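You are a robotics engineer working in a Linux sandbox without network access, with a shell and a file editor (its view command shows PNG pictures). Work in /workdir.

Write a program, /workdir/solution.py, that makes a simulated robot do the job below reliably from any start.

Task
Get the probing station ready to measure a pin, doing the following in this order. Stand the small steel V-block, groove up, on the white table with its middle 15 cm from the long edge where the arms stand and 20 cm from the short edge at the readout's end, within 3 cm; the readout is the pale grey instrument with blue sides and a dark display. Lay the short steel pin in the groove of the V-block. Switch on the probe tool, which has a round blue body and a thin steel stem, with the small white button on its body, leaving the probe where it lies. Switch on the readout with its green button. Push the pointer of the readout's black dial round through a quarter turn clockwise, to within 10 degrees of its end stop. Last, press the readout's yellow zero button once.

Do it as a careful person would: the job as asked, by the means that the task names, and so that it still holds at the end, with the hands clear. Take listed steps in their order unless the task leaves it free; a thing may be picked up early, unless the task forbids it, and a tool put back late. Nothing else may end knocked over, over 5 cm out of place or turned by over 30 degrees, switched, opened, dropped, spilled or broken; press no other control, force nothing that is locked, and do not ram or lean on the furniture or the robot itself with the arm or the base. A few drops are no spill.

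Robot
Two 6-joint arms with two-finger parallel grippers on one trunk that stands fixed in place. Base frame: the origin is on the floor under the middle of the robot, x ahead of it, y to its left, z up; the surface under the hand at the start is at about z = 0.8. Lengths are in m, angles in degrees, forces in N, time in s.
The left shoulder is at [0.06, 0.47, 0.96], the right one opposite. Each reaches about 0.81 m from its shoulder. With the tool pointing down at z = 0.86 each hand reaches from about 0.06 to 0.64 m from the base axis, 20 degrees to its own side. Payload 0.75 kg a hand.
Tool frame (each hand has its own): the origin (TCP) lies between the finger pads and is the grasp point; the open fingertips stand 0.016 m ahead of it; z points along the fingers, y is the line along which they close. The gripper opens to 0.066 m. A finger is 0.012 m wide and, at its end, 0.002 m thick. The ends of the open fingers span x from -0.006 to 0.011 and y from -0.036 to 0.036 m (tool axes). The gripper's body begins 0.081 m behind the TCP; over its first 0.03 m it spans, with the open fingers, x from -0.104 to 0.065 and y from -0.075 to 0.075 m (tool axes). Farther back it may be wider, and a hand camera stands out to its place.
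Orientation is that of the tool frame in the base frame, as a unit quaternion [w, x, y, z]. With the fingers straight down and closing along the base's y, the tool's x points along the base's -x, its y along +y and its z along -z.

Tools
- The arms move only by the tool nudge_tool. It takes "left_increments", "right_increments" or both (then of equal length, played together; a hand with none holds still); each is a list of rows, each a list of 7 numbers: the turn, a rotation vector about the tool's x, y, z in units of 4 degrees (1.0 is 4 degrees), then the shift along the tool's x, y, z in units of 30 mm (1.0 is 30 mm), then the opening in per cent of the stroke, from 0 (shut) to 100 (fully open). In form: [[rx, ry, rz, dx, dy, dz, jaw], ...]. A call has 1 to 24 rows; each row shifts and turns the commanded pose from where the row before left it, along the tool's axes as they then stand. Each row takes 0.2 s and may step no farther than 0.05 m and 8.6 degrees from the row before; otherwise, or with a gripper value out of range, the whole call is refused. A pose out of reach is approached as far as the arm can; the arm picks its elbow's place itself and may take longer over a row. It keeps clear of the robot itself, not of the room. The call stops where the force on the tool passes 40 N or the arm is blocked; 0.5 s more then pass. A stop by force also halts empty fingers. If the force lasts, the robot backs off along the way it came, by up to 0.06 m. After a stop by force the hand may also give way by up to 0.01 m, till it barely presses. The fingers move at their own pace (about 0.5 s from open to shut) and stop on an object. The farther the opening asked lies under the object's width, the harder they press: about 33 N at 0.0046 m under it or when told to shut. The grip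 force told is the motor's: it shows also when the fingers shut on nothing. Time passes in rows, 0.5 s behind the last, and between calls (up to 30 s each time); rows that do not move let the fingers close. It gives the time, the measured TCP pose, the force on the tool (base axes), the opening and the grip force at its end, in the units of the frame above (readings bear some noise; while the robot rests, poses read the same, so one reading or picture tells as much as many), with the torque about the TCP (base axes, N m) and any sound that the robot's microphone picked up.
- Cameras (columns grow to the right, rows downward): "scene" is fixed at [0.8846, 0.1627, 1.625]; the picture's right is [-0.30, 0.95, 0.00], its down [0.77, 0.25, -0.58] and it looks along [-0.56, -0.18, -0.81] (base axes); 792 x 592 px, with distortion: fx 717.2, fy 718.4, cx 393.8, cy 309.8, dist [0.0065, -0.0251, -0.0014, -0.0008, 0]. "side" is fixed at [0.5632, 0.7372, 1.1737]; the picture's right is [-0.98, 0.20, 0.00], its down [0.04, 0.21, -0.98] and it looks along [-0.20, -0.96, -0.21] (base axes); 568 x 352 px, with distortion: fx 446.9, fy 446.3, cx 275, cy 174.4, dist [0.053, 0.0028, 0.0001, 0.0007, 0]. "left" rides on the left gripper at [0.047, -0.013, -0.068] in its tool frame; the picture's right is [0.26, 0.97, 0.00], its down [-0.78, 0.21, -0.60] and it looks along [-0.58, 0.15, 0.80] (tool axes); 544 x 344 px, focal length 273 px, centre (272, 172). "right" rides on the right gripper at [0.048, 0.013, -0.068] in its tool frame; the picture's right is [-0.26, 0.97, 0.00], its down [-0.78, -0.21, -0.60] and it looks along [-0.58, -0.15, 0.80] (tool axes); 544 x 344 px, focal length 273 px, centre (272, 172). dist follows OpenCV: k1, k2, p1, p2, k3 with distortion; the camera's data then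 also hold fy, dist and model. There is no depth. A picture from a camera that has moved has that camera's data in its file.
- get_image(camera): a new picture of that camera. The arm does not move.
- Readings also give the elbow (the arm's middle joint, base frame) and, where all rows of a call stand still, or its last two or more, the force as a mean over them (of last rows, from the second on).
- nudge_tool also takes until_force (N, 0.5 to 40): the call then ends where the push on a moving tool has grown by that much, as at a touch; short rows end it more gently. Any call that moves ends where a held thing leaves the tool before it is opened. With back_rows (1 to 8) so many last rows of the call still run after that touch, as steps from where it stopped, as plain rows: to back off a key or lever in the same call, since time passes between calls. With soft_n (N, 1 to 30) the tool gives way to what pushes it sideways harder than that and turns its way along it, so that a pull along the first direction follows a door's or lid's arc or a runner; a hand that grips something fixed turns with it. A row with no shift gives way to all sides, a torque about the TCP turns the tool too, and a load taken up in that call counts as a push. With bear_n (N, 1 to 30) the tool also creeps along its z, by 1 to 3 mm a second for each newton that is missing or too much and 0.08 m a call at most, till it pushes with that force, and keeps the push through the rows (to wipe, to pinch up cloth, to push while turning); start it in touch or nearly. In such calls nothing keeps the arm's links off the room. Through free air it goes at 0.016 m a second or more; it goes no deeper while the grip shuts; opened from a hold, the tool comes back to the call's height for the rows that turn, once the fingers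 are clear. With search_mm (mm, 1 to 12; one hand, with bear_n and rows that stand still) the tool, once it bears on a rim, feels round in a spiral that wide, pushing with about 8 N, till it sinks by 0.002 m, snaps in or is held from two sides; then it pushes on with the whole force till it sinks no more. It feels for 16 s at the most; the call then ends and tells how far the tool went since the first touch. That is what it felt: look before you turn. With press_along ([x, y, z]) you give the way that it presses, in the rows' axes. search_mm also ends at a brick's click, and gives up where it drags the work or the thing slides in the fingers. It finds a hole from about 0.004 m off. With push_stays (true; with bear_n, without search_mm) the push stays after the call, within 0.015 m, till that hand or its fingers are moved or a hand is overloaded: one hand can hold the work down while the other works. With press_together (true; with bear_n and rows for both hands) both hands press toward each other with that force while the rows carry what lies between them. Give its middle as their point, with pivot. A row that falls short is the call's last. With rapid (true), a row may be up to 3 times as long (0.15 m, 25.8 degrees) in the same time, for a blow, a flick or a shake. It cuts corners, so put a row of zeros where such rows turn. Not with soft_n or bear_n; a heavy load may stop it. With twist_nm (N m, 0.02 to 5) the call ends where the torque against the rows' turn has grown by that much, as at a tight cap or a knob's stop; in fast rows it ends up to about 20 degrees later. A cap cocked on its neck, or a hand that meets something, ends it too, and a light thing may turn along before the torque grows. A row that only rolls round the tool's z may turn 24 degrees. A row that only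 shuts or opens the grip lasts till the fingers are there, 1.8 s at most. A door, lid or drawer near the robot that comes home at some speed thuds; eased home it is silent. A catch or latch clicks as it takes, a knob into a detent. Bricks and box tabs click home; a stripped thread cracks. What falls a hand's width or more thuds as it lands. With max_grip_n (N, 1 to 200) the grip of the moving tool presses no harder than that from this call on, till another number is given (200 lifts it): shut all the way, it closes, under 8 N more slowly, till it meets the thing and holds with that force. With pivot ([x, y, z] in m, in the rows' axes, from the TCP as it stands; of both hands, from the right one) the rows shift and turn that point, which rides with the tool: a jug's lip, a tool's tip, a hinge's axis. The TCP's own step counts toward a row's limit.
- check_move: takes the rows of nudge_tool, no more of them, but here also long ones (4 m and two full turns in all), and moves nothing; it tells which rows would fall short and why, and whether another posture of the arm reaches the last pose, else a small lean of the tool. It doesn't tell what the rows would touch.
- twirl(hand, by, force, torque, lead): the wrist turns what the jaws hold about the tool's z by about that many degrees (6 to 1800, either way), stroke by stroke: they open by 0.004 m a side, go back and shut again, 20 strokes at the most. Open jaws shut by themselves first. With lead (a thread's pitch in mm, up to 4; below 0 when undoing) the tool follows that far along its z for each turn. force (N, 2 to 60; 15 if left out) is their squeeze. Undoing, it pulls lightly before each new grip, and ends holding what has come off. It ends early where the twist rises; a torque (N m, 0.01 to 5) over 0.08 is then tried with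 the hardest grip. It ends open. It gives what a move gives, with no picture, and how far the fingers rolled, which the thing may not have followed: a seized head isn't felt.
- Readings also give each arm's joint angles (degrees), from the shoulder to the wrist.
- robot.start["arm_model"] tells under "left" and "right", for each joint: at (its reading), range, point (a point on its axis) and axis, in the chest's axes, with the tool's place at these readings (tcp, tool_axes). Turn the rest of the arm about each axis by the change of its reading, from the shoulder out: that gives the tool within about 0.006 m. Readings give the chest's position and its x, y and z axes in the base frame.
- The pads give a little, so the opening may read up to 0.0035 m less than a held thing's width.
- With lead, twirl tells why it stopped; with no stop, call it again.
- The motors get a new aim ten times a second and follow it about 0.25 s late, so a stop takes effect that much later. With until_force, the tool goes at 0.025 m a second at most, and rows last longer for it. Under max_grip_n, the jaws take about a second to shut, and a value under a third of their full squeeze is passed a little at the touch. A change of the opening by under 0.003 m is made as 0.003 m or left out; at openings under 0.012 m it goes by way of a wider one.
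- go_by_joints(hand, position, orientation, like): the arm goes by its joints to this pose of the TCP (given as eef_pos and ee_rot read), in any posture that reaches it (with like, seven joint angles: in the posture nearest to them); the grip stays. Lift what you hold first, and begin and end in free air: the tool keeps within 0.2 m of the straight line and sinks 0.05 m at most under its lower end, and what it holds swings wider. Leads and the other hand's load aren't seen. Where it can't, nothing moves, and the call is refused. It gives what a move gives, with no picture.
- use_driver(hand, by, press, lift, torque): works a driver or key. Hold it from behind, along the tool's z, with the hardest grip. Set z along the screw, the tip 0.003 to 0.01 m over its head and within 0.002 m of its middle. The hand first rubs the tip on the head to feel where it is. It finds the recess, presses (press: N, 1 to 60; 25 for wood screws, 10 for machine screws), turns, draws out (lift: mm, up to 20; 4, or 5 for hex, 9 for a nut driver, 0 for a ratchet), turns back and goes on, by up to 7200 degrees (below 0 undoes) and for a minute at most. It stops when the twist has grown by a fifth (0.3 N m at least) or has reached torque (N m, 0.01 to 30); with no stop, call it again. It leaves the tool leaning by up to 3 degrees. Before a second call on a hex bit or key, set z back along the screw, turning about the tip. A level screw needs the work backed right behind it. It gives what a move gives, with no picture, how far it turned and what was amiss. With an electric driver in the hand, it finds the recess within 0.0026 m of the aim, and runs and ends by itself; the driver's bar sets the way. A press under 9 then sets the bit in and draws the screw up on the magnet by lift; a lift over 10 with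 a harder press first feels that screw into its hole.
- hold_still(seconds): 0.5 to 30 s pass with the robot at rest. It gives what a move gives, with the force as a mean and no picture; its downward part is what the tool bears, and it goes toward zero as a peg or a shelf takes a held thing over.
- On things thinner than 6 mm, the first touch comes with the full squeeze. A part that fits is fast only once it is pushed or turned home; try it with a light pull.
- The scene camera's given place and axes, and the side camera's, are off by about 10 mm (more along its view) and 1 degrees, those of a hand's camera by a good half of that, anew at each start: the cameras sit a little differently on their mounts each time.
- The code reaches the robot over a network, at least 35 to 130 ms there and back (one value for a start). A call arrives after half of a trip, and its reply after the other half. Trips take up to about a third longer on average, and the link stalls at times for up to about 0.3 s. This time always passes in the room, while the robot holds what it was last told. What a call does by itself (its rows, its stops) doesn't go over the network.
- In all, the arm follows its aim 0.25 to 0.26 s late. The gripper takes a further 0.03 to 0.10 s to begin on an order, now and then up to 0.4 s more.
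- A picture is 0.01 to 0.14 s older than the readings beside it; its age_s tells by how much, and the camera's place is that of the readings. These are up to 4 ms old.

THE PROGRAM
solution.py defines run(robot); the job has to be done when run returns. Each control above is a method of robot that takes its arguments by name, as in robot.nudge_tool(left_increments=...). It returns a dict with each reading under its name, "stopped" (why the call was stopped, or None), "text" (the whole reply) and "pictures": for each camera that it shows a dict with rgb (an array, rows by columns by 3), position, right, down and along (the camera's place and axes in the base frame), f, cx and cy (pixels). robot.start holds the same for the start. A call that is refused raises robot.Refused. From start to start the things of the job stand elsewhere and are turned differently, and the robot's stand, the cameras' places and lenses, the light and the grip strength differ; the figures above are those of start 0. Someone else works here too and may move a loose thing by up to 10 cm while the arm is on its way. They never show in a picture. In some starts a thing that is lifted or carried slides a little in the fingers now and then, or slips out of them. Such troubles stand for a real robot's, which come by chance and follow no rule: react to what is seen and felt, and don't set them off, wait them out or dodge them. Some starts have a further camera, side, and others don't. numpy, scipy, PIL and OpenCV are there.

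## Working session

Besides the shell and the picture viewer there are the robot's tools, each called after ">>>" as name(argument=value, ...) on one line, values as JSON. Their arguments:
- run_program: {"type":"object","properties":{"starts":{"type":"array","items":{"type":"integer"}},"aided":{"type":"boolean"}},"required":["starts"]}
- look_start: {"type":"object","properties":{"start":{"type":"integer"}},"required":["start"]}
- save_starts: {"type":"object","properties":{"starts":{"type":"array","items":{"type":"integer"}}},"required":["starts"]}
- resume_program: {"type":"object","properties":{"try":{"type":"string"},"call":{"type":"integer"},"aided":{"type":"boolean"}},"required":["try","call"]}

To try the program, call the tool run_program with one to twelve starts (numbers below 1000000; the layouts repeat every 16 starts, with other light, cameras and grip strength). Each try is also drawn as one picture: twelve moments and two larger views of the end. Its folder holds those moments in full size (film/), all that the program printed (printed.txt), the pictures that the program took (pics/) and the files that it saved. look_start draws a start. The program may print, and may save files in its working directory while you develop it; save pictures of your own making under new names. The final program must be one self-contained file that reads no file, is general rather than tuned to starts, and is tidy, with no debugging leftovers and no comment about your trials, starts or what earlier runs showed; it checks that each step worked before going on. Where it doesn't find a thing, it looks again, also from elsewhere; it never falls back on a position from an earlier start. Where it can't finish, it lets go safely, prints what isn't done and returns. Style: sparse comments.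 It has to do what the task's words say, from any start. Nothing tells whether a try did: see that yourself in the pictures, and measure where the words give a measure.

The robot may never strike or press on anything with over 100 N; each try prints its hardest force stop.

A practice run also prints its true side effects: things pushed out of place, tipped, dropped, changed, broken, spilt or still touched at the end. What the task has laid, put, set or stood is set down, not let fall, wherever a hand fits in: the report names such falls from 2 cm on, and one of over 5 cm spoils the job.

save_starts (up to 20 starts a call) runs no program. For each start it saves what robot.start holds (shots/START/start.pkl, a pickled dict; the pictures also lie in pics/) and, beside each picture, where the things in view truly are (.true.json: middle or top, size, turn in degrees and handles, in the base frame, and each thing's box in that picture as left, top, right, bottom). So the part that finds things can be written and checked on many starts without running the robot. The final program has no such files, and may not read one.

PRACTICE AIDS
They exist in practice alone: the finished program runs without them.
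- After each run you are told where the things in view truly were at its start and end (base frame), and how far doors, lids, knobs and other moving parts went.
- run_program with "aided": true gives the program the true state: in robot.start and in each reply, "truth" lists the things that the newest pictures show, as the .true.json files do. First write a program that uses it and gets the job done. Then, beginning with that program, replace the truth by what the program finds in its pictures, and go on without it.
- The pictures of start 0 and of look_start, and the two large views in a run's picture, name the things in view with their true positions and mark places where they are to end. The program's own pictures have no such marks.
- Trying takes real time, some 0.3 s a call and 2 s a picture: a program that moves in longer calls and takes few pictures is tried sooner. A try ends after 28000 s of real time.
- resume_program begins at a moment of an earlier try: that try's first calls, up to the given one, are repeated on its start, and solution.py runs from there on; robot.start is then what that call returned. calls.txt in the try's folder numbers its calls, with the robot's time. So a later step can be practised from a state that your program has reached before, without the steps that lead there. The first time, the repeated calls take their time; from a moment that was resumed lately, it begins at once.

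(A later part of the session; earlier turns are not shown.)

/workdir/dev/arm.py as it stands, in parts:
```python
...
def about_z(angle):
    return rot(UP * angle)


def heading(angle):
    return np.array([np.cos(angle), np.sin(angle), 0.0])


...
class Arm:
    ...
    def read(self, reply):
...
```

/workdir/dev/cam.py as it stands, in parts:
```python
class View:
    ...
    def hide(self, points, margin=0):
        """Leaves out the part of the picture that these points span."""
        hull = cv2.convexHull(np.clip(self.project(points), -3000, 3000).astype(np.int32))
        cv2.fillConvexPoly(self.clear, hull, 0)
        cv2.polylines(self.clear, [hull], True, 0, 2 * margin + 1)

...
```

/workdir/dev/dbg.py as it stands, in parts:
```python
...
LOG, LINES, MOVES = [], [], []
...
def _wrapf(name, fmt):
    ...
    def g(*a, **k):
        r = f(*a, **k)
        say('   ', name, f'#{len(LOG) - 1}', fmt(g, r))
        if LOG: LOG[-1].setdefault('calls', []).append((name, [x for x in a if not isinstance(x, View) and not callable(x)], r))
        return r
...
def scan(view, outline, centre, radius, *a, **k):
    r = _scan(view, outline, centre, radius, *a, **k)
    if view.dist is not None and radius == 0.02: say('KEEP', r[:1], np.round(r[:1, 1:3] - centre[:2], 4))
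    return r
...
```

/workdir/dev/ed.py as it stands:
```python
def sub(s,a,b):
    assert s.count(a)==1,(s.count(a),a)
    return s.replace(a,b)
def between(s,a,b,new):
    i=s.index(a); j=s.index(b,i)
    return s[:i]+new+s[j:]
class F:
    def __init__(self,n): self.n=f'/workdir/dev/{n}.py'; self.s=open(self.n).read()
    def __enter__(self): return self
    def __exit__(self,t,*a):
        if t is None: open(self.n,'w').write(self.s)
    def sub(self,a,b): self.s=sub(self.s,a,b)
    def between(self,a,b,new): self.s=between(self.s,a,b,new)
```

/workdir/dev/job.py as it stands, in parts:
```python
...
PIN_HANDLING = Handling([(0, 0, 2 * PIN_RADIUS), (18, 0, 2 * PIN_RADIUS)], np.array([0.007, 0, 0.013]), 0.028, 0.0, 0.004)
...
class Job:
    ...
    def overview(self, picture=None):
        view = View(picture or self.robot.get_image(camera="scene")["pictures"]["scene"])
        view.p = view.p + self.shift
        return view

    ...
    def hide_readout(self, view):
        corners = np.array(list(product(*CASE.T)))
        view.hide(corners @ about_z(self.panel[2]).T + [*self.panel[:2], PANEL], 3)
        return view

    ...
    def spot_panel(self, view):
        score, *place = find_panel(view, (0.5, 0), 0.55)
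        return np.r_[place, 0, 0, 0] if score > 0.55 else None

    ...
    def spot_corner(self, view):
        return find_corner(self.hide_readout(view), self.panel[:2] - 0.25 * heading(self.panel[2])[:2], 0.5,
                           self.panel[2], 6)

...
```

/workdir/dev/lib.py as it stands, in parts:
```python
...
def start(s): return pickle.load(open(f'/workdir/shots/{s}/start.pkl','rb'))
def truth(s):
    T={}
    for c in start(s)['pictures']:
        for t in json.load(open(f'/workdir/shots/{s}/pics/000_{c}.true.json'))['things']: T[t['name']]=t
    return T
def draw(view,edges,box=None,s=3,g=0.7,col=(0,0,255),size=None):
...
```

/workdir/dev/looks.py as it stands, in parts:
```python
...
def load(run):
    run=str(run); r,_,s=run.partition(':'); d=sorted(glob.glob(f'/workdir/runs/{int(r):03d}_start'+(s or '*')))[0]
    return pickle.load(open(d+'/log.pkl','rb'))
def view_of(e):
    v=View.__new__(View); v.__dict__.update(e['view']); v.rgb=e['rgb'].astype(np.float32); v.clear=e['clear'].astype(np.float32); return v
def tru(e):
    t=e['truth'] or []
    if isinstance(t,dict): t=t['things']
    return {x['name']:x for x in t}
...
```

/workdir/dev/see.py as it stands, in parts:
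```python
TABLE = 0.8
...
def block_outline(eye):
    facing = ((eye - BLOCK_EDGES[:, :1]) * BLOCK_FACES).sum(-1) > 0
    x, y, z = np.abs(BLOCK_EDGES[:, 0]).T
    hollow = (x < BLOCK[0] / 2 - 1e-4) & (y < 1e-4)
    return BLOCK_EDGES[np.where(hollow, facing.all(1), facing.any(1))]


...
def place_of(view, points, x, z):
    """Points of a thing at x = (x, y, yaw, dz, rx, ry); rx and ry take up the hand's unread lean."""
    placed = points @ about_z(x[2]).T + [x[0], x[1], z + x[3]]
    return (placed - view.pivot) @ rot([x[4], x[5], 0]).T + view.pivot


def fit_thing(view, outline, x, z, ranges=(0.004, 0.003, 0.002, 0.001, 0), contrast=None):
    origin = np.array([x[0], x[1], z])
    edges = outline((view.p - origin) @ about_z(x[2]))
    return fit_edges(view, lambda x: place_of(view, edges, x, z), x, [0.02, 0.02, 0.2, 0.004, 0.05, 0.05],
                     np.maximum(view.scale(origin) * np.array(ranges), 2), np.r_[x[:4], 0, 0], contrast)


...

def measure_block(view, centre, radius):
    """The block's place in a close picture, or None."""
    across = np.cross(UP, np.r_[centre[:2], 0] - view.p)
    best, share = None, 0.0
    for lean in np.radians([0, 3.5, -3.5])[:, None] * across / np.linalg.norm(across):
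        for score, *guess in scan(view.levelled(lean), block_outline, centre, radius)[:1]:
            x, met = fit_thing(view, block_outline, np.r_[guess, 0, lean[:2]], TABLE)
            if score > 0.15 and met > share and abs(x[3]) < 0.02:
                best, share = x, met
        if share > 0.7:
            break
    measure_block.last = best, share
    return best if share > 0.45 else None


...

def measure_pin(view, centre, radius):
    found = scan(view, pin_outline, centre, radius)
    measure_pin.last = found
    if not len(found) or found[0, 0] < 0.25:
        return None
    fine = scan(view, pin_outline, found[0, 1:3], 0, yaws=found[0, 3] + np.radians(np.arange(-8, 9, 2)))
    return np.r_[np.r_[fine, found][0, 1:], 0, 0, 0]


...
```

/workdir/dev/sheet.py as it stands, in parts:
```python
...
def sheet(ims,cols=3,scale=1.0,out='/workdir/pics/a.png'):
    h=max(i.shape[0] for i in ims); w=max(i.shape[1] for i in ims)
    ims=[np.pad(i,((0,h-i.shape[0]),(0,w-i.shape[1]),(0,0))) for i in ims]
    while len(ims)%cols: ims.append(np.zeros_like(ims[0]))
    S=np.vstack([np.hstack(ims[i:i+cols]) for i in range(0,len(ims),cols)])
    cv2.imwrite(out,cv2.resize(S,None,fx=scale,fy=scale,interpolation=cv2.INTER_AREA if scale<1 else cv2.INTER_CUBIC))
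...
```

View /workdir/pics/a.png

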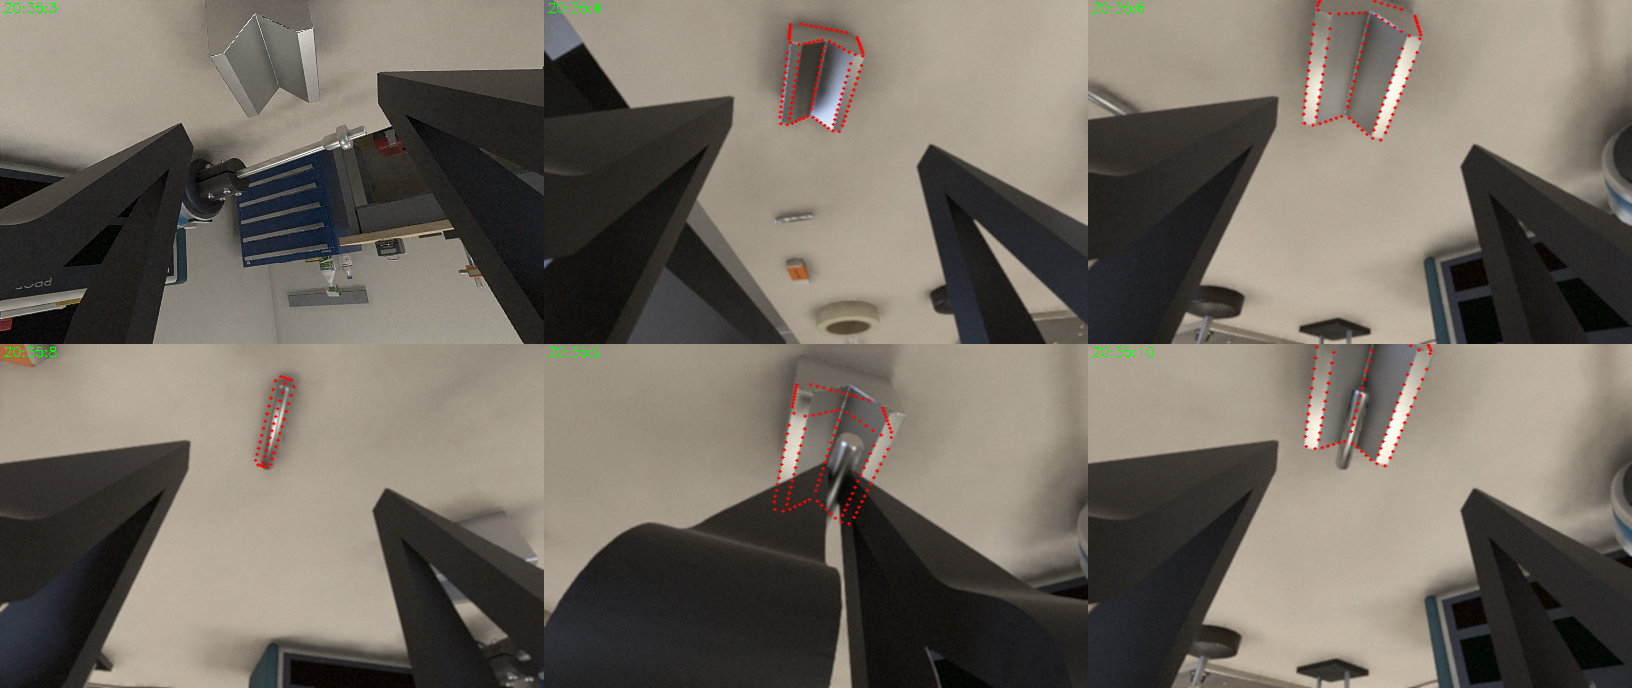

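```bash
cd /workdir; export OMP_NUM_THREADS=1; cat > dev/t_fit.py <<'E'
__name__='x'
exec(open('/workdir/dev/looks.py').read())
import time
part=int(sys.argv[1])
def polish(view,x,share):
    for _ in range(3):
        sight=np.r_[x[:2],TABLE+0.02]-view.p; sight/=np.linalg.norm(sight)
        steps=[k*heading(x[2]) for k in (-0.016,-0.008,0.008,0.016)]+[k*heading(x[2]+np.pi/2) for k in (-0.006,0.006)]+[k*sight for k in (-0.014,0.014)]
        fits=[fit_thing(view,block_outline,np.r_[x[:2]+s[:2],x[2],x[3]+s[2],x[4:]],TABLE) for s in steps]
        y,met=max(fits,key=lambda f:f[1])
        if met<share+0.02: break
        x,share=y,met
    return x,share
rows=[]
for d in sorted(glob.glob('/workdir/runs/01[3-8]_start*')+glob.glob('/workdir/runs/020_start*'))[part::2]:
    if not os.path.exists(d+'/log.pkl') or '018_start21' in d: continue
    for i,e in enumerate(pickle.load(open(d+'/log.pkl','rb'))):
        for name,a,r in e.get('calls',[]):
            if name not in('measure_block','remeasure_block'): continue
            v=view_of(e); T=tru(e).get('vee block')
            if not hasattr(v,'pivot'): continue
            t0=time.time(); f=globals()[name]; f(v,*a); x,s=f.last; t1=time.time()
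            if x is None: continue
            y,m=polish(v,x,s); t2=time.time()
            tr=np.array(T['centre'][:2]) if T else np.zeros(2)*np.nan
            rows.append((d[-11:],i,name,a,x,s,y,m,tr))
            if np.linalg.norm((y-x)[:2])>0.003 or m<0.7: print(d[14:],i,name[:3],f'{s:.2f} -> {m:.2f}','err',((x[:2]-tr)*1000).round(),'->',((y[:2]-tr)*1000).round(),'z',round(x[3]*1000),round(y[3]*1000),f'{t1-t0:.1f} {t2-t1:.1f}',flush=True)
print(len(rows))
E
(python3 dev/t_fit.py 0 > /tmp/f0.txt 2>&1 &  python3 dev/t_fit.py 1 > /tmp/f1.txt 2>&1; wait); cat /tmp/f0.txt /tmp/f1.txt | sort
```

```text
016_start9 6 mea 0.44 -> 0.75 err [-2. 15.] -> [2. 6.] z -1 -2 1.4 0.1
017_start12 14 mea 0.68 -> 0.68 err [-0. -0.] -> [-0. -0.] z -2 -2 1.7 0.0
017_start12 6 mea 0.64 -> 0.64 err [ 0. -1.] -> [ 0. -1.] z -1 -1 1.4 0.0
017_start13 1 mea 0.73 -> 0.91 err [-5. -7.] -> [-1.  0.] z 2 -4 2.0 0.1
017_start15 10 mea 0.69 -> 0.69 err [0. 2.] -> [0. 2.] z -2 -2 1.8 0.0
017_start15 14 mea 0.68 -> 0.68 err [1. 2.] -> [1. 2.] z -2 -2 1.8 0.0
017_start3 3 mea 0.40 -> 0.82 err [ -4. -19.] -> [ 3. -8.] z -1 -10 4.4 0.1
017_start8 6 mea 0.67 -> 0.67 err [-1. -4.] -> [-1. -4.] z -3 -3 1.6 0.0
018_start13 1 mea 0.73 -> 0.87 err [-5. -7.] -> [-1.  0.] z 2 -4 2.4 0.1
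018_start16 6 rem 0.69 -> 0.69 err [2. 1.] -> [2. 1.] z -2 -2 0.8 0.1
018_start16 7 mea 0.69 -> 0.69 err [1. 2.] -> [1. 2.] z -2 -2 3.9 0.1
018_start18 6 rem 0.69 -> 0.69 err [3. 1.] -> [3. 1.] z -4 -4 0.9 0.1
018_start18 7 mea 0.69 -> 0.69 err [1. 1.] -> [1. 1.] z -3 -3 4.0 0.1
018_start19 3 mea 0.41 -> 0.89 err [  4. -21.] -> [ 5. -8.] z 0 -10 4.4 0.2
018_start19 9 rem 0.66 -> 0.66 err [-1. 10.] -> [-1. 10.] z -4 -4 0.8 0.1
018_start20 1 mea 0.67 -> 0.67 err [ 3. -4.] -> [ 3. -4.] z 1 1 5.3 0.0
018_start20 6 rem 0.52 -> 0.52 err [-2. -4.] -> [-2. -4.] z -1 -1 1.0 0.1
018_start3 3 mea 0.40 -> 0.87 err [ -3. -20.] -> [ 4. -8.] z -1 -11 5.8 0.2
018_start3 9 rem 0.64 -> 0.64 err [-0.  9.] -> [-0.  9.] z -4 -4 0.7 0.1
020_start25 6 rem 0.69 -> 0.69 err [2. 5.] -> [2. 5.] z 1 1 0.7 0.1
020_start25 7 mea 0.65 -> 0.65 err [1. 4.] -> [1. 4.] z -2 -2 4.1 0.1
020_start35 3 mea 0.41 -> 0.94 err [  2. -22.] -> [  4. -10.] z 1 -10 5.3 0.1
020_start35 4 mea 0.68 -> 0.68 err [0. 5.] -> [0. 5.] z 1 1 2.5 0.1
020_start35 9 rem 0.70 -> 0.70 err [ 1. 10.] -> [ 1. 10.] z -4 -4 1.0 0.1
020_start53 9 mea 0.46 -> 0.46 err [ -5. -14.] -> [ -5. -14.] z 2 2 4.7 0.1
134
143
```

```bash
cd /workdir; export OMP_NUM_THREADS=1; cat > /tmp/t.py <<'E'
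__name__='x'
exec(open('/workdir/dev/looks.py').read())
import time
ims=[]
for run,i in (('20:53',9),('20:35',9),('18:19',9),('18:3',9),('18:20',6),('20:25',6)):
    e=load(run)[i]; v=view_of(e); name,a,r=e['calls'][0]; tr=np.array(tru(e)['vee block']['centre'][:2])
    x=r; t0=time.time()
    fits=[fit_thing(v,block_outline,np.r_[x[:2]+(a*heading(x[2])+b*heading(x[2]+np.pi/2))[:2],x[2]+w,z,0,0],TABLE) for a in np.linspace(-.018,.018,7) for b in np.linspace(-.012,.012,5) for z in (-.008,0,.006) for w in (0,-.08,.08)]
    fits.sort(key=lambda f:-f[1]); kept=[]
    for y,m in fits:
        if all(np.linalg.norm((y-k[0])[:2])>0.003 for k in kept): kept.append((y,m,sum(np.linalg.norm((y-f[0])[:2])<0.003 for f in fits)))
    print(run,i,round(time.time()-t0,1),'guess',((a[0][:2] if 0 else e['calls'][0][1][0][:2])-tr)*1000)
    for y,m,n in kept[:3]: print('   ',f'{m:.2f}',n,((y[:2]-tr)*1000).round(),(y[2:]*[57.3,1000,57.3,57.3]).round(1))
    y=kept[0][0]; ims.append(draw(v,place_of(v,block_outline((v.p-[y[0],y[1],TABLE])@about_z(y[2])),y,TABLE),size=420))
sheet(ims,3,1.0)
E
python3 /tmp/t.py
```

```text
20:53 9 2.3 guess [  8.0548 -13.4089]
    0.80 11 [ 10. -13.] [16.3 -5.7 -0.7  2.7]
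    0.48 6 [ -6. -18.] [16.  -5.9 -0.1  0.9]
    0.46 12 [ -5. -14.] [16.1  1.9 -0.6  2.2]
20:35 9 2.2 guess [-0.9443  8.2674]
    0.69 10 [ 1. 10.] [131.   -4.   -1.5   2.5]
    0.58 8 [5. 4.] [130.6  -4.6  -0.5   0.7]
    0.56 9 [10. -2.] [130.7  -5.5  -0.5   0.7]
18:19 9 2.1 guess [-2.1629  9.534 ]
    0.69 10 [-1. 10.] [130.5  -3.4   0.2  -0.9]
    0.53 8 [3. 5.] [130.2  -4.7  -0.2  -1. ]
    0.52 8 [-12.  23.] [130.1  -3.6   0.8  -0.3]
18:3 9 2.2 guess [-1.2946  9.876 ]
    0.78 9 [ 0. 10.] [131.3  -3.8   0.1   3. ]
    0.59 9 [-13.  24.] [130.3  -4.8   0.5  -0.1]
    0.58 9 [-3. 14.] [131.1  -3.6  -0.4   0.4]
18:20 6 2.5 guess [ 2.0715 -1.2697]
    0.57 8 [-2. -3.] [68.6  2.2 -0.4  2.2]
    0.52 9 [-5. -2.] [68.6 -7.  -2.3 -2.8]
    0.44 9 [-1.  2.] [69.3  2.1 -1.3 -1.8]
20:25 6 2.4 guess [-2.7933  3.7644]
    0.60 11 [2. 4.] [76.  -2.7 -0.2  1.1]
    0.55 4 [ 8. 23.] [74.5  1.3  0.3  3.6]
    0.47 5 [ 6. 20.] [75.3 -2.1  0.3 -0.3]
```

View /workdir/pics/a.png

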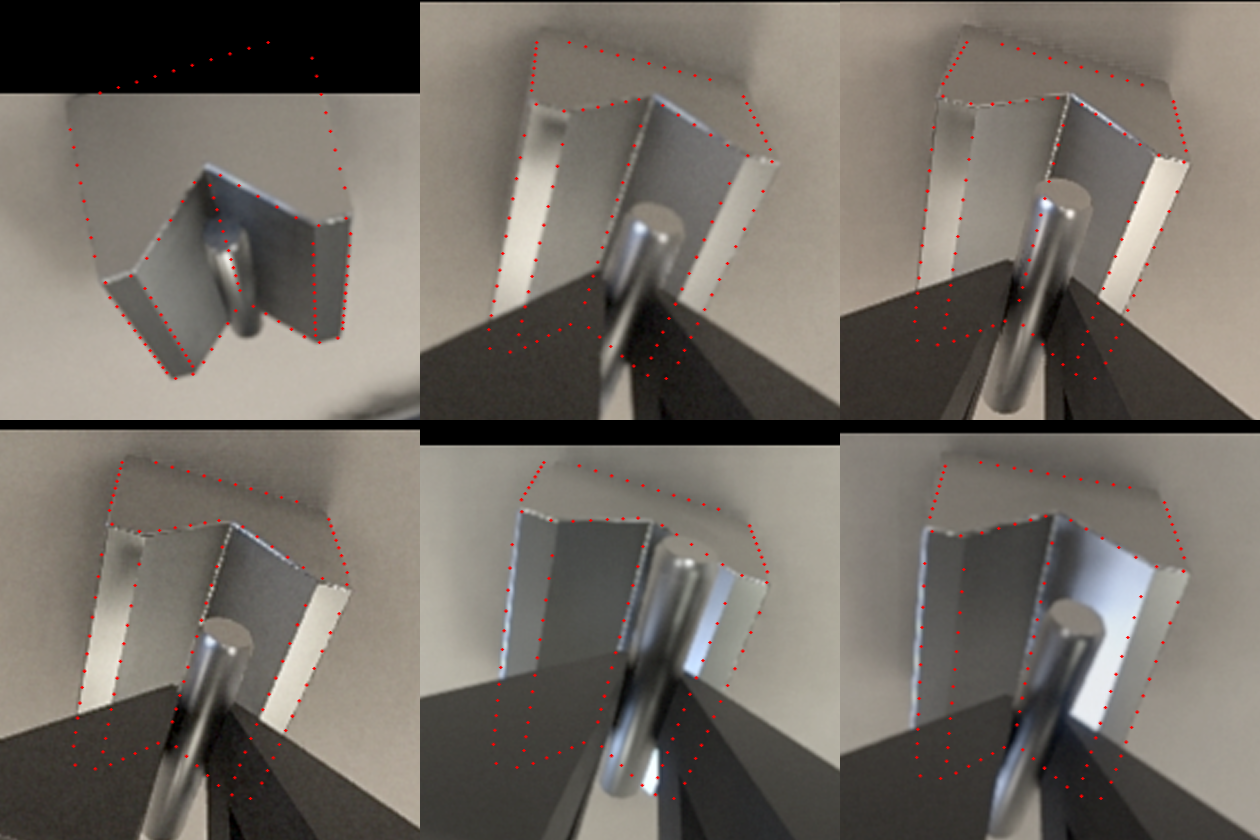

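```bash
cd /workdir; export OMP_NUM_THREADS=1; cat > /tmp/e.py <<'E'
exec(open('/workdir/dev/ed.py').read())
with F('see') as f:
    f.between('def measure_block(','def measure_pin(','''def fit_block(view, guess, pull=0.0):
    """The best of many fits begun round the guess, and its share; `pull` favours the near ones."""
    fits = []
    for along, across, turn, height in product(np.linspace(-0.018, 0.018, 7), np.linspace(-0.012, 0.012, 5),
                                               (-0.07, 0, 0.07), (-0.008, 0, 0.006)):
        shift = about_z(guess[2]) @ [along, across, turn]
        fits.append(fit_thing(view, block_outline, np.r_[guess[:3] + shift, height, 0, 0], TABLE))
    return max(fits, key=lambda fit: fit[1] - pull * np.linalg.norm(fit[0][:2] - guess[:2]))


def measure_block(view, centre, radius):
    """The block's place in a close picture, or None."""
    guesses = [found[1:] for found in scan(view, block_outline, centre, radius)[:2] if found[0] > 0.1]
    best, share = None, 0.0
    for guess in guesses + [centre]:
        x, met = fit_block(view, guess)
        if met > share and abs(x[3]) < 0.02:
            best, share = x, met
        if share > 0.75:
            break
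    measure_block.last = best, share
    return best if share > 0.55 else None


def remeasure_block(view, block):
    """The block's place, if it is still near the given one; half of it may be hidden."""
    x, share = remeasure_block.last = fit_block(view, block, 8.0)
    return x if share > 0.55 else None


''')
with F('dbg') as f:
    f.sub("        if LOG: LOG[-1].setdefault(","        if LOG and isinstance(a[0], View) and a[0].dist is None: LOG[-1]['clear'] = a[0].clear.astype(np.uint8)\n        if LOG: LOG[-1].setdefault(")
E
python3 /tmp/e.py; cat > dev/t_fit.py <<'E'
__name__='x'
exec(open('/workdir/dev/looks.py').read())
import time
part=int(sys.argv[1])
for d in sorted(glob.glob('/workdir/runs/01[78]_start*')+glob.glob('/workdir/runs/020_start*'))[part::2]:
    if not os.path.exists(d+'/log.pkl') or '018_start21' in d: continue
    for i,e in enumerate(pickle.load(open(d+'/log.pkl','rb'))):
        for name,a,r in e.get('calls',[]):
            if name not in('measure_block','remeasure_block'): continue
            v=view_of(e); T=tru(e).get('vee block')
            if name[0]=='r': v.hide(e['p']+(PIN_HANDLING.point + list(product((-0.026, 0.026), (-0.004, 0.004), (-0.006, 0.003))))@e['R'].T,2)
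            t0=time.time(); f=globals()[name]; y=f(v,*a); x,s=f.last; t1=time.time()
            tr=np.array(T['centre'][:2]) if T else np.zeros(2)*np.nan
            E=lambda x: None if x is None else ((x[:2]-tr)*1000).round()
            flag=(y is None) or (r is None) or np.linalg.norm((y-r)[:2])>0.003 or s<0.68
            print('*' if flag else ' ',d[14:],i,name[:3],f'{s:.2f}','old',E(r),'new',E(x),'z',None if x is None else round(x[3]*1000),'rad',a[-1] if name[0]=='m' else '',f'{t1-t0:.1f}s',flush=True)
E
(python3 dev/t_fit.py 0 > /tmp/f0.txt 2>&1 &  python3 dev/t_fit.py 1 > /tmp/f1.txt 2>&1; wait); cat /tmp/f0.txt /tmp/f1.txt | grep '^\*' | sort;  cat /tmp/f0.txt /tmp/f1.txt | wc -l
```

```text
* 017_start11 10 mea 0.74 old None new [-0.  0.] z -2 rad 0.03 2.9s
* 017_start11 14 mea 0.76 old None new [-0.  0.] z -2 rad 0.03 2.4s
* 017_start11 18 mea 0.73 old None new [-1.  0.] z -1 rad 0.03 4.0s
* 017_start11 6 mea 0.78 old None new [-1.  1.] z -1 rad 0.03 2.9s
* 017_start12 10 mea 0.68 old None new [-1. -1.] z -3 rad 0.03 4.3s
* 017_start12 14 mea 0.68 old [ 0. -0.] new [-1. -1.] z -3 rad 0.03 3.9s
* 017_start12 6 mea 0.69 old None new [1. 0.] z 0 rad 0.03 5.0s
* 017_start13 1 mea 0.78 old [-5. -7.] new [ 6. 11.] z -12 rad 0.06 5.3s
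* 017_start13 10 mea 0.87 old None new [-2. -2.] z -1 rad 0.03 2.2s
* 017_start13 14 mea 0.79 old None new [-2. -2.] z 0 rad 0.03 2.1s
* 017_start13 18 mea 0.71 old None new [-2. -2.] z 0 rad 0.03 4.3s
* 017_start13 22 mea 0.77 old None new [-2. -2.] z -1 rad 0.03 2.4s
* 017_start13 26 mea 0.74 old None new [-2. -1.] z -1 rad 0.03 4.1s
* 017_start13 30 mea 0.72 old None new [-2. -2.] z 0 rad 0.03 4.2s
* 017_start13 34 mea 0.85 old None new [-3. -2.] z 0 rad 0.03 2.3s
* 017_start13 38 mea 0.85 old None new [-2. -2.] z -1 rad 0.03 2.5s
* 017_start13 42 mea 0.78 old None new [-2. -2.] z -1 rad 0.03 2.3s
* 017_start13 46 mea 0.80 old None new [-2. -2.] z -1 rad 0.03 2.5s
* 017_start13 50 mea 0.71 old None new [-2. -2.] z 0 rad 0.03 4.0s
* 017_start13 6 mea 0.82 old None new [-2. -2.] z -1 rad 0.03 2.2s
* 017_start14 2 mea 0.20 old None new [-51.  14.] z 0 rad 0.02 2.1s
* 017_start14 28 mea 0.80 old [4. 3.] new [1. 0.] z -7 rad 0.02 2.3s
* 017_start14 8 mea 0.73 old None new [0. 1.] z -8 rad 0.03 3.8s
* 017_start15 10 mea 0.77 old None new [1. 2.] z -2 rad 0.03 4.9s
* 017_start15 14 mea 0.74 old None new [1. 2.] z -3 rad 0.03 4.2s
* 017_start15 18 mea 0.77 old None new [1. 2.] z -3 rad 0.03 4.1s
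* 017_start15 22 mea 0.79 old None new [1. 1.] z -3 rad 0.03 2.3s
* 017_start15 26 mea 0.84 old None new [1. 1.] z -3 rad 0.03 2.4s
* 017_start15 30 mea 0.86 old None new [1. 1.] z -3 rad 0.03 2.3s
* 017_start15 34 mea 0.85 old None new [1. 2.] z -3 rad 0.03 2.8s
* 017_start15 38 mea 0.79 old None new [-0.  2.] z -4 rad 0.03 2.2s
* 017_start15 42 mea 0.90 old None new [0. 1.] z -2 rad 0.03 2.8s
* 017_start15 46 mea 0.91 old None new [1. 1.] z -3 rad 0.03 2.4s
* 017_start15 50 mea 0.87 old None new [1. 1.] z -3 rad 0.03 2.2s
* 017_start15 6 mea 0.79 old None new [1. 1.] z -3 rad 0.03 2.3s
* 017_start3 13 mea 0.77 old None new [ 2. 12.] z -5 rad 0.03 2.5s
* 017_start3 17 mea 0.79 old None new [ 2. 11.] z -5 rad 0.03 2.3s
* 017_start3 21 mea 0.78 old None new [ 1. 11.] z -5 rad 0.03 2.3s
* 017_start3 25 mea 0.77 old None new [ 2. 10.] z -6 rad 0.03 2.5s
* 017_start3 3 mea 0.90 old None new [ 3. -8.] z -10 rad 0.04 3.2s
* 017_start3 31 mea 0.78 old None new [ 2. 12.] z -5 rad 0.03 2.7s
* 017_start3 35 mea 0.83 old None new [ 3. 11.] z -6 rad 0.03 2.4s
* 017_start3 39 mea 0.83 old None new [ 2. 11.] z -5 rad 0.03 2.3s
* 017_start3 43 mea 0.81 old None new [ 2. 11.] z -4 rad 0.03 2.3s
* 017_start3 47 mea 0.88 old None new [ 3. 12.] z -5 rad 0.03 2.3s
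* 017_start3 51 mea 0.89 old None new [ 5. 12.] z -7 rad 0.03 3.1s
* 017_start3 9 mea 0.75 old None new [ 1. 10.] z -4 rad 0.03 3.9s
* 017_start7 10 mea 0.91 old None new [ 1. -3.] z 0 rad 0.03 3.9s
* 017_start7 14 mea 0.88 old None new [ 2. -2.] z 0 rad 0.03 4.2s
* 017_start7 18 mea 0.93 old None new [ 2. -3.] z 1 rad 0.03 3.9s
* 017_start7 22 mea 0.92 old None new [ 1. -3.] z 1 rad 0.03 3.9s
* 017_start7 26 mea 0.86 old None new [ 2. -1.] z 0 rad 0.03 4.0s
* 017_start7 30 mea 0.88 old None new [ 1. -1.] z 1 rad 0.03 3.4s
* 017_start7 6 mea 0.92 old None new [ 2. -2.] z 0 rad 0.03 3.9s
* 018_start13 1 mea 0.87 old [-5. -7.] new [-1.  0.] z -3 rad 0.06 4.1s
* 018_start16 6 rem 0.63 old [1. 2.] new [1. 2.] z -3 rad  2.3s
* 018_start19 3 mea 0.89 old None new [ 5. -8.] z -10 rad 0.04 4.1s
* 018_start19 4 mea 0.79 old [1. 8.] new [-2. 10.] z -5 rad 0.06 2.9s
* 018_start20 6 rem 0.63 old [-2. -3.] new [-2. -3.] z 1 rad  2.1s
* 018_start3 1 mea 0.74 old [ 12. -18.] new [  8. -18.] z -6 rad 0.06 7.9s
* 018_start3 3 mea 0.88 old None new [ 4. -8.] z -10 rad 0.04 4.2s
* 020_start21 2 mea 0.04 old None new [ 16. 104.] z 5 rad 0.02 2.3s
* 020_start21 2 mea 0.04 old None new [ 16. 104.] z 5 rad 0.15 7.0s
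* 020_start21 8 rem 0.39 old [  6. -11.] new [-1. -9.] z 0 rad  2.3s
* 020_start25 6 rem 0.60 old [3. 4.] new [2. 5.] z 1 rad  2.2s
* 020_start35 3 mea 0.95 old None new [  4. -10.] z -10 rad 0.04 4.0s
* 020_start35 9 rem 0.71 old [6. 3.] new [ 1. 11.] z -3 rad  1.7s
* 020_start37 4 mea 0.90 old None new [-1.  4.] z -2 rad 0.04 4.0s
* 020_start53 2 mea 0.20 old None new [38.  3.] z -5 rad 0.02 2.3s
* 020_start53 2 mea 0.20 old None new [38.  3.] z -5 rad 0.15 5.7s
* 020_start53 8 rem 0.45 old [  8. -12.] new [ -1. -11.] z -1 rad  2.2s
* 020_start53 9 mea 0.80 old [ -5. -14.] new [ 10. -13.] z -6 rad 0.04 3.7s
243
```

```bash
cd /workdir; export OMP_NUM_THREADS=1; cat dev/res.py; sed -n '/^def find_corner/,/^def place_of/p' dev/see.py; grep -h "SEARCH table" runs/0{16,17,18,20}_start*/trace.txt | grep -c True;  grep -h "SEARCH table" runs/0{16,17,18,20}_start*/trace.txt | grep -c False
```

```text
__name__='x'
exec(open('/workdir/dev/looks.py').read())
import re
for d in sorted(glob.glob(f'/workdir/runs/{int(sys.argv[1]):03d}_start*'),key=lambda d:int(d.split('start')[1])):
    T=open(d+'/trace.txt').read(); L=pickle.load(open(d+'/log.pkl','rb')); t={}
    for e in L: t.update(tru(e))
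    out=d.split('start')[1]+' '
    if 'table readout end' in t and 'vee block' in t:
        e=t['table readout end']; g=np.array(e['top'])+about_z(np.radians(e['yaw']+90))@[0,0.16,0]
        b=np.array(t['vee block']['centre']); p=np.array(t['steel dowel pin']['centre'])
        est=np.array(re.search(r'SURVEY goal \[(.*?)\]',T)[1].split(),float)
        out+='goal err %s block err %.0f pin off %.0f'%(((est-g)[:2]*1e3).round(),np.linalg.norm((b-g)[:2])*1e3,np.linalg.norm((p-b)[:2])*1e3)
    f=lambda pat:' '.join(re.findall(pat,T))
    print(out,'| grips',f(r'grip 0 -> (0.0\d*[1-9]\d*)'),'| held',f(r'remeasure_block.*share (\S+)'),'| groove',f(r'pin_in_groove #\d+ \w+ (\S+)'),'| lcd',f(r'probe_lit #\d+ \w+ (\S+)'),'| panel',min(re.findall(r'measure_panel.*share (\S+)',T) or ['-']),'| dial',f(r'dial_angle #\d+ (\S+)'),'| clicks',len(re.findall(r'line.*CLICK',T)),'| stops',f(r'STOPPED.*?: the (\w+)'),'| searches',T.count('SEARCH')-3,'thud',T.count('THUD'))
def find_corner(view, centre, radius, yaw, slack):
    """The table's corner at the readout's end: (point, yaw of the inward normal, whether seen).

    Where the short edge is out of sight, the point is where the long edge leaves the picture.
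    """
    step = radius / 200
    best = (0,)
    for turn in yaw + np.radians(np.arange(-slack, slack + 0.1, 0.5)):
        top = Top(view, TABLE, centre, radius, step, turn)
        table = np.clip(top.light / 0.25 + 2.2, 0, 1) * (np.ptp(top.log, axis=2) < 0.25)
        dx, dy = [np.clip(d / 0.06, -1, 1) for d in top.slope(1.0)]
        support = dx * np.roll(table, -5, 1)
        if support.sum(0).max() > best[0]:
            best = (support.sum(0).max(), turn, top, support, -dy * np.roll(table, 5, 0))
    if best[0] < 15:
        return None
    _, turn, top, support, ends = best
    column = int(support.sum(0).argmax())
    along = support[:, column] - 0.5 * top.clear[:, column]
    last = int(np.argmax(np.cumsum(along) * top.clear[:, column]))
    window = slice(max(last - 12, 0), last + 13)
    across = ends[window, column + 3:column + 60].sum(1)
    if across.max() < 6:
        return top.point(column, last), turn, False
    return top.point(column, window.start + int(across.argmax())), turn, True


def place_of(view, points, x, z):
32
0
```

```bash
cd /workdir; export OMP_NUM_THREADS=1; cat > /tmp/t.py <<'E'
__name__='x'
exec(open('/workdir/dev/looks.py').read())
import re
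class Rb:
    def __init__(s,n): s.start=start(n)
if sys.argv[1]=='a':
  for d in sorted(glob.glob('/workdir/runs/018_start*')+glob.glob('/workdir/runs/020_start*')):
    T=open(d+'/trace.txt').read(); L=pickle.load(open(d+'/log.pkl','rb')); t={}
    for e in L: t.update(tru(e))
    e=t['table readout end']; g=np.array(e['top'])+about_z(np.radians(e['yaw']+90))@[0,0.16,0]
    b=np.array(t['vee block']['centre'])
    print(d[14:],((b-g)[:2]*1e3).round(),[(np.array(k.split(),float)*1e3).round() for k in re.findall(r'KEEP.*\]\] \[\[(.*?)\]\]',T)],re.findall(r'KEEP \[\[\s*(\S+)',T))
else:
  E=[]
  for s in range(56):
    j=Job(Rb(s)); pic=j.robot.start['pictures']['scene']; T=truth(s)
    j.panel=j.spot_panel(j.overview(pic)); c,yaw,whole=j.spot_corner(j.overview(pic))
    d=np.array(T['readout mode dial']['centre']); ty=round(yaw/(np.pi/4))*np.pi/4; ct=d+about_z(ty)@[0.23-0.652,0.28-0.078,0]
    b=np.array(T['vee block']['centre'])
    f=scan(j.hide_readout(j.overview(pic)),block_outline,b,0.05)
    if not len(f): print(s,'none'); continue
    rel=(f[0,1:3]-c[:2])@about_z(yaw)[:2,:2]; tr=(b-ct)[:2]@about_z(ty)[:2,:2]
    print(s,whole,round(np.degrees(yaw-ty),1),(tr*1e3).round(),((rel-tr)*1e3).round(),end=' | ' if s%3<2 else '\n',flush=True)
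E
python3 /tmp/t.py a & python3 /tmp/t.py b > /tmp/b.txt; wait; cat /tmp/b.txt
```

```text
018_start13 [ 3. -5.] [array([ 13., -10.]), array([ 13., -10.])] ['0.468', '0.478']
018_start15 [5. 3.] [array([ 8., -2.]), array([ 8., -2.])] ['0.5957', '0.6031']
018_start16 [6. 1.] [array([4., 2.]), array([4., 2.])] ['0.5729', '0.5767']
018_start17 [ 2. 10.] [array([-2., 12.]), array([-2., 12.])] ['0.5236', '0.5201']
018_start18 [4. 5.] [array([ 1., 12.]), array([ 1., 12.])] ['0.5255', '0.5185']
018_start19 [-9. -6.] [array([-19., -10.]), array([-19., -10.])] ['0.4404', '0.4438']
018_start20 [-8. -6.] [array([-7., -6.]), array([-7., -6.])] ['0.3611', '0.3725']
018_start21 [126. -35.] [] []
018_start23 [3. 2.] [array([1., 4.]), array([1., 4.])] ['0.6281', '0.6334']
018_start3 [-8. -6.] [array([-6., -6.]), array([-6., -6.])] ['0.6302', '0.6175']
020_start21 [-5.  2.] [array([1., 6.]), array([1., 6.])] ['0.4202', '0.4119']
020_start25 [-5.  1.] [array([-5.,  6.]), array([-5.,  6.])] ['0.4155', '0.4113']
020_start35 [-8. -3.] [array([-7., -2.]), array([-7., -2.])] ['0.4662', '0.468']
020_start37 [ 4. 11.] [array([ 7., 14.]), array([ 7., 14.])] ['0.4053', '0.4142']
020_start39 [ 4. -0.] [array([-1.,  0.]), array([-1.,  0.])] ['0.4915', '0.5476']
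020_start53 [-4.  1.] [] []
0 True 1.5 [ 198. -390.] [-5.  8.] | 1 True 2.0 [ 192. -367.] [-9.  7.] | 2 True -0.5 [ 264. -256.] [1. 0.]
3 True -0.5 [ 155. -321.] [ 2. -0.] | 4 True -0.5 [ 181. -402.] [ 2. -6.] | 5 True 0.5 [ 218. -251.] [ 9. -7.]
6 True 1.0 [ 256. -368.] [ 2. -7.] | 7 True 1.0 [ 186. -379.] [-1. -1.] | 8 True -0.5 [ 224. -279.] [1. 2.]
9 True 1.5 [ 268. -371.] [-2. -1.] | 10 True 1.0 [ 149. -383.] [-0. -2.] | 11 True 0.5 [ 246. -297.] [-4.  3.]
12 True -0.5 [ 242. -441.] [-5. 18.] | 13 True -0.5 [ 207. -442.] [ 12. -17.] | 14 True -1.0 [ 230. -422.] [ 4. -2.]
15 True 1.5 [ 178. -306.] [ 3. -9.] | 16 True 0.5 [ 198. -390.] [-4.  2.] | 17 True 1.0 [ 192. -367.] [-6.  6.]
18 True -1.5 [ 264. -256.] [-4.  9.] | 19 True -0.5 [ 155. -321.] [-5. -1.] | 20 True -0.5 [ 181. -402.] [ 2. -4.]
21 True 0.0 [ 218. -251.] [ 8. -3.] | 22 True 0.0 [ 256. -368.] [-8. 12.] | 23 True 0.5 [ 186. -379.] [2. 1.]
24 True 1.5 [ 224. -279.] [ 2. -5.] | 25 True -1.0 [ 268. -371.] [1. 5.] | 26 True 0.0 [ 149. -383.] [1. 5.]
27 True 1.0 [ 246. -297.] [0. 2.] | 28 True 1.0 [ 242. -441.] [-16.  17.] | 29 True 1.0 [ 207. -442.] [ 1. -3.]
30 True -1.5 [ 230. -422.] [-2. 10.] | 31 True -0.5 [ 178. -306.] [-8. 13.] | 32 True 0.0 [ 198. -390.] [ 6. -8.]
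33 True 1.0 [ 192. -367.] [-5.  4.] | 34 True 1.0 [ 264. -256.] [ 1. -5.] | 35 True 0.0 [ 155. -321.] [-0.  1.]
36 True -0.5 [ 181. -402.] [  6. -10.] | 37 True 1.0 [ 218. -251.] [ 5. -3.] | 38 True 0.5 [ 256. -368.] [-4. -1.]
39 True 0.5 [ 186. -379.] [-4.  5.] | 40 True 0.0 [ 224. -279.] [-1. -2.] | 41 True 0.0 [ 268. -371.] [-0.  3.]
42 True 1.0 [ 149. -383.] [ 4. -6.] | 43 True 0.0 [ 246. -297.] [-2. 10.] | 44 True 0.0 [ 242. -441.] [ 0. -5.]
45 True -1.5 [ 207. -442.] [-2. 11.] | 46 True -1.0 [ 230. -422.] [-3. 11.] | 47 True 0.5 [ 178. -306.] [-4.  4.]
48 True -0.5 [ 198. -390.] [-3. 13.] | 49 True -0.5 [ 192. -367.] [-1.  3.] | 50 True 0.0 [ 264. -256.] [-7. 16.]
51 True -1.0 [ 155. -321.] [-2. 10.] | 52 True -1.0 [ 181. -402.] [1. 4.] | 53 True 0.0 [ 218. -251.] [-4. 10.]
54 True -0.5 [ 256. -368.] [-3.  6.] | 55 True 0.0 [ 186. -379.] [-2.  6.] | 
```

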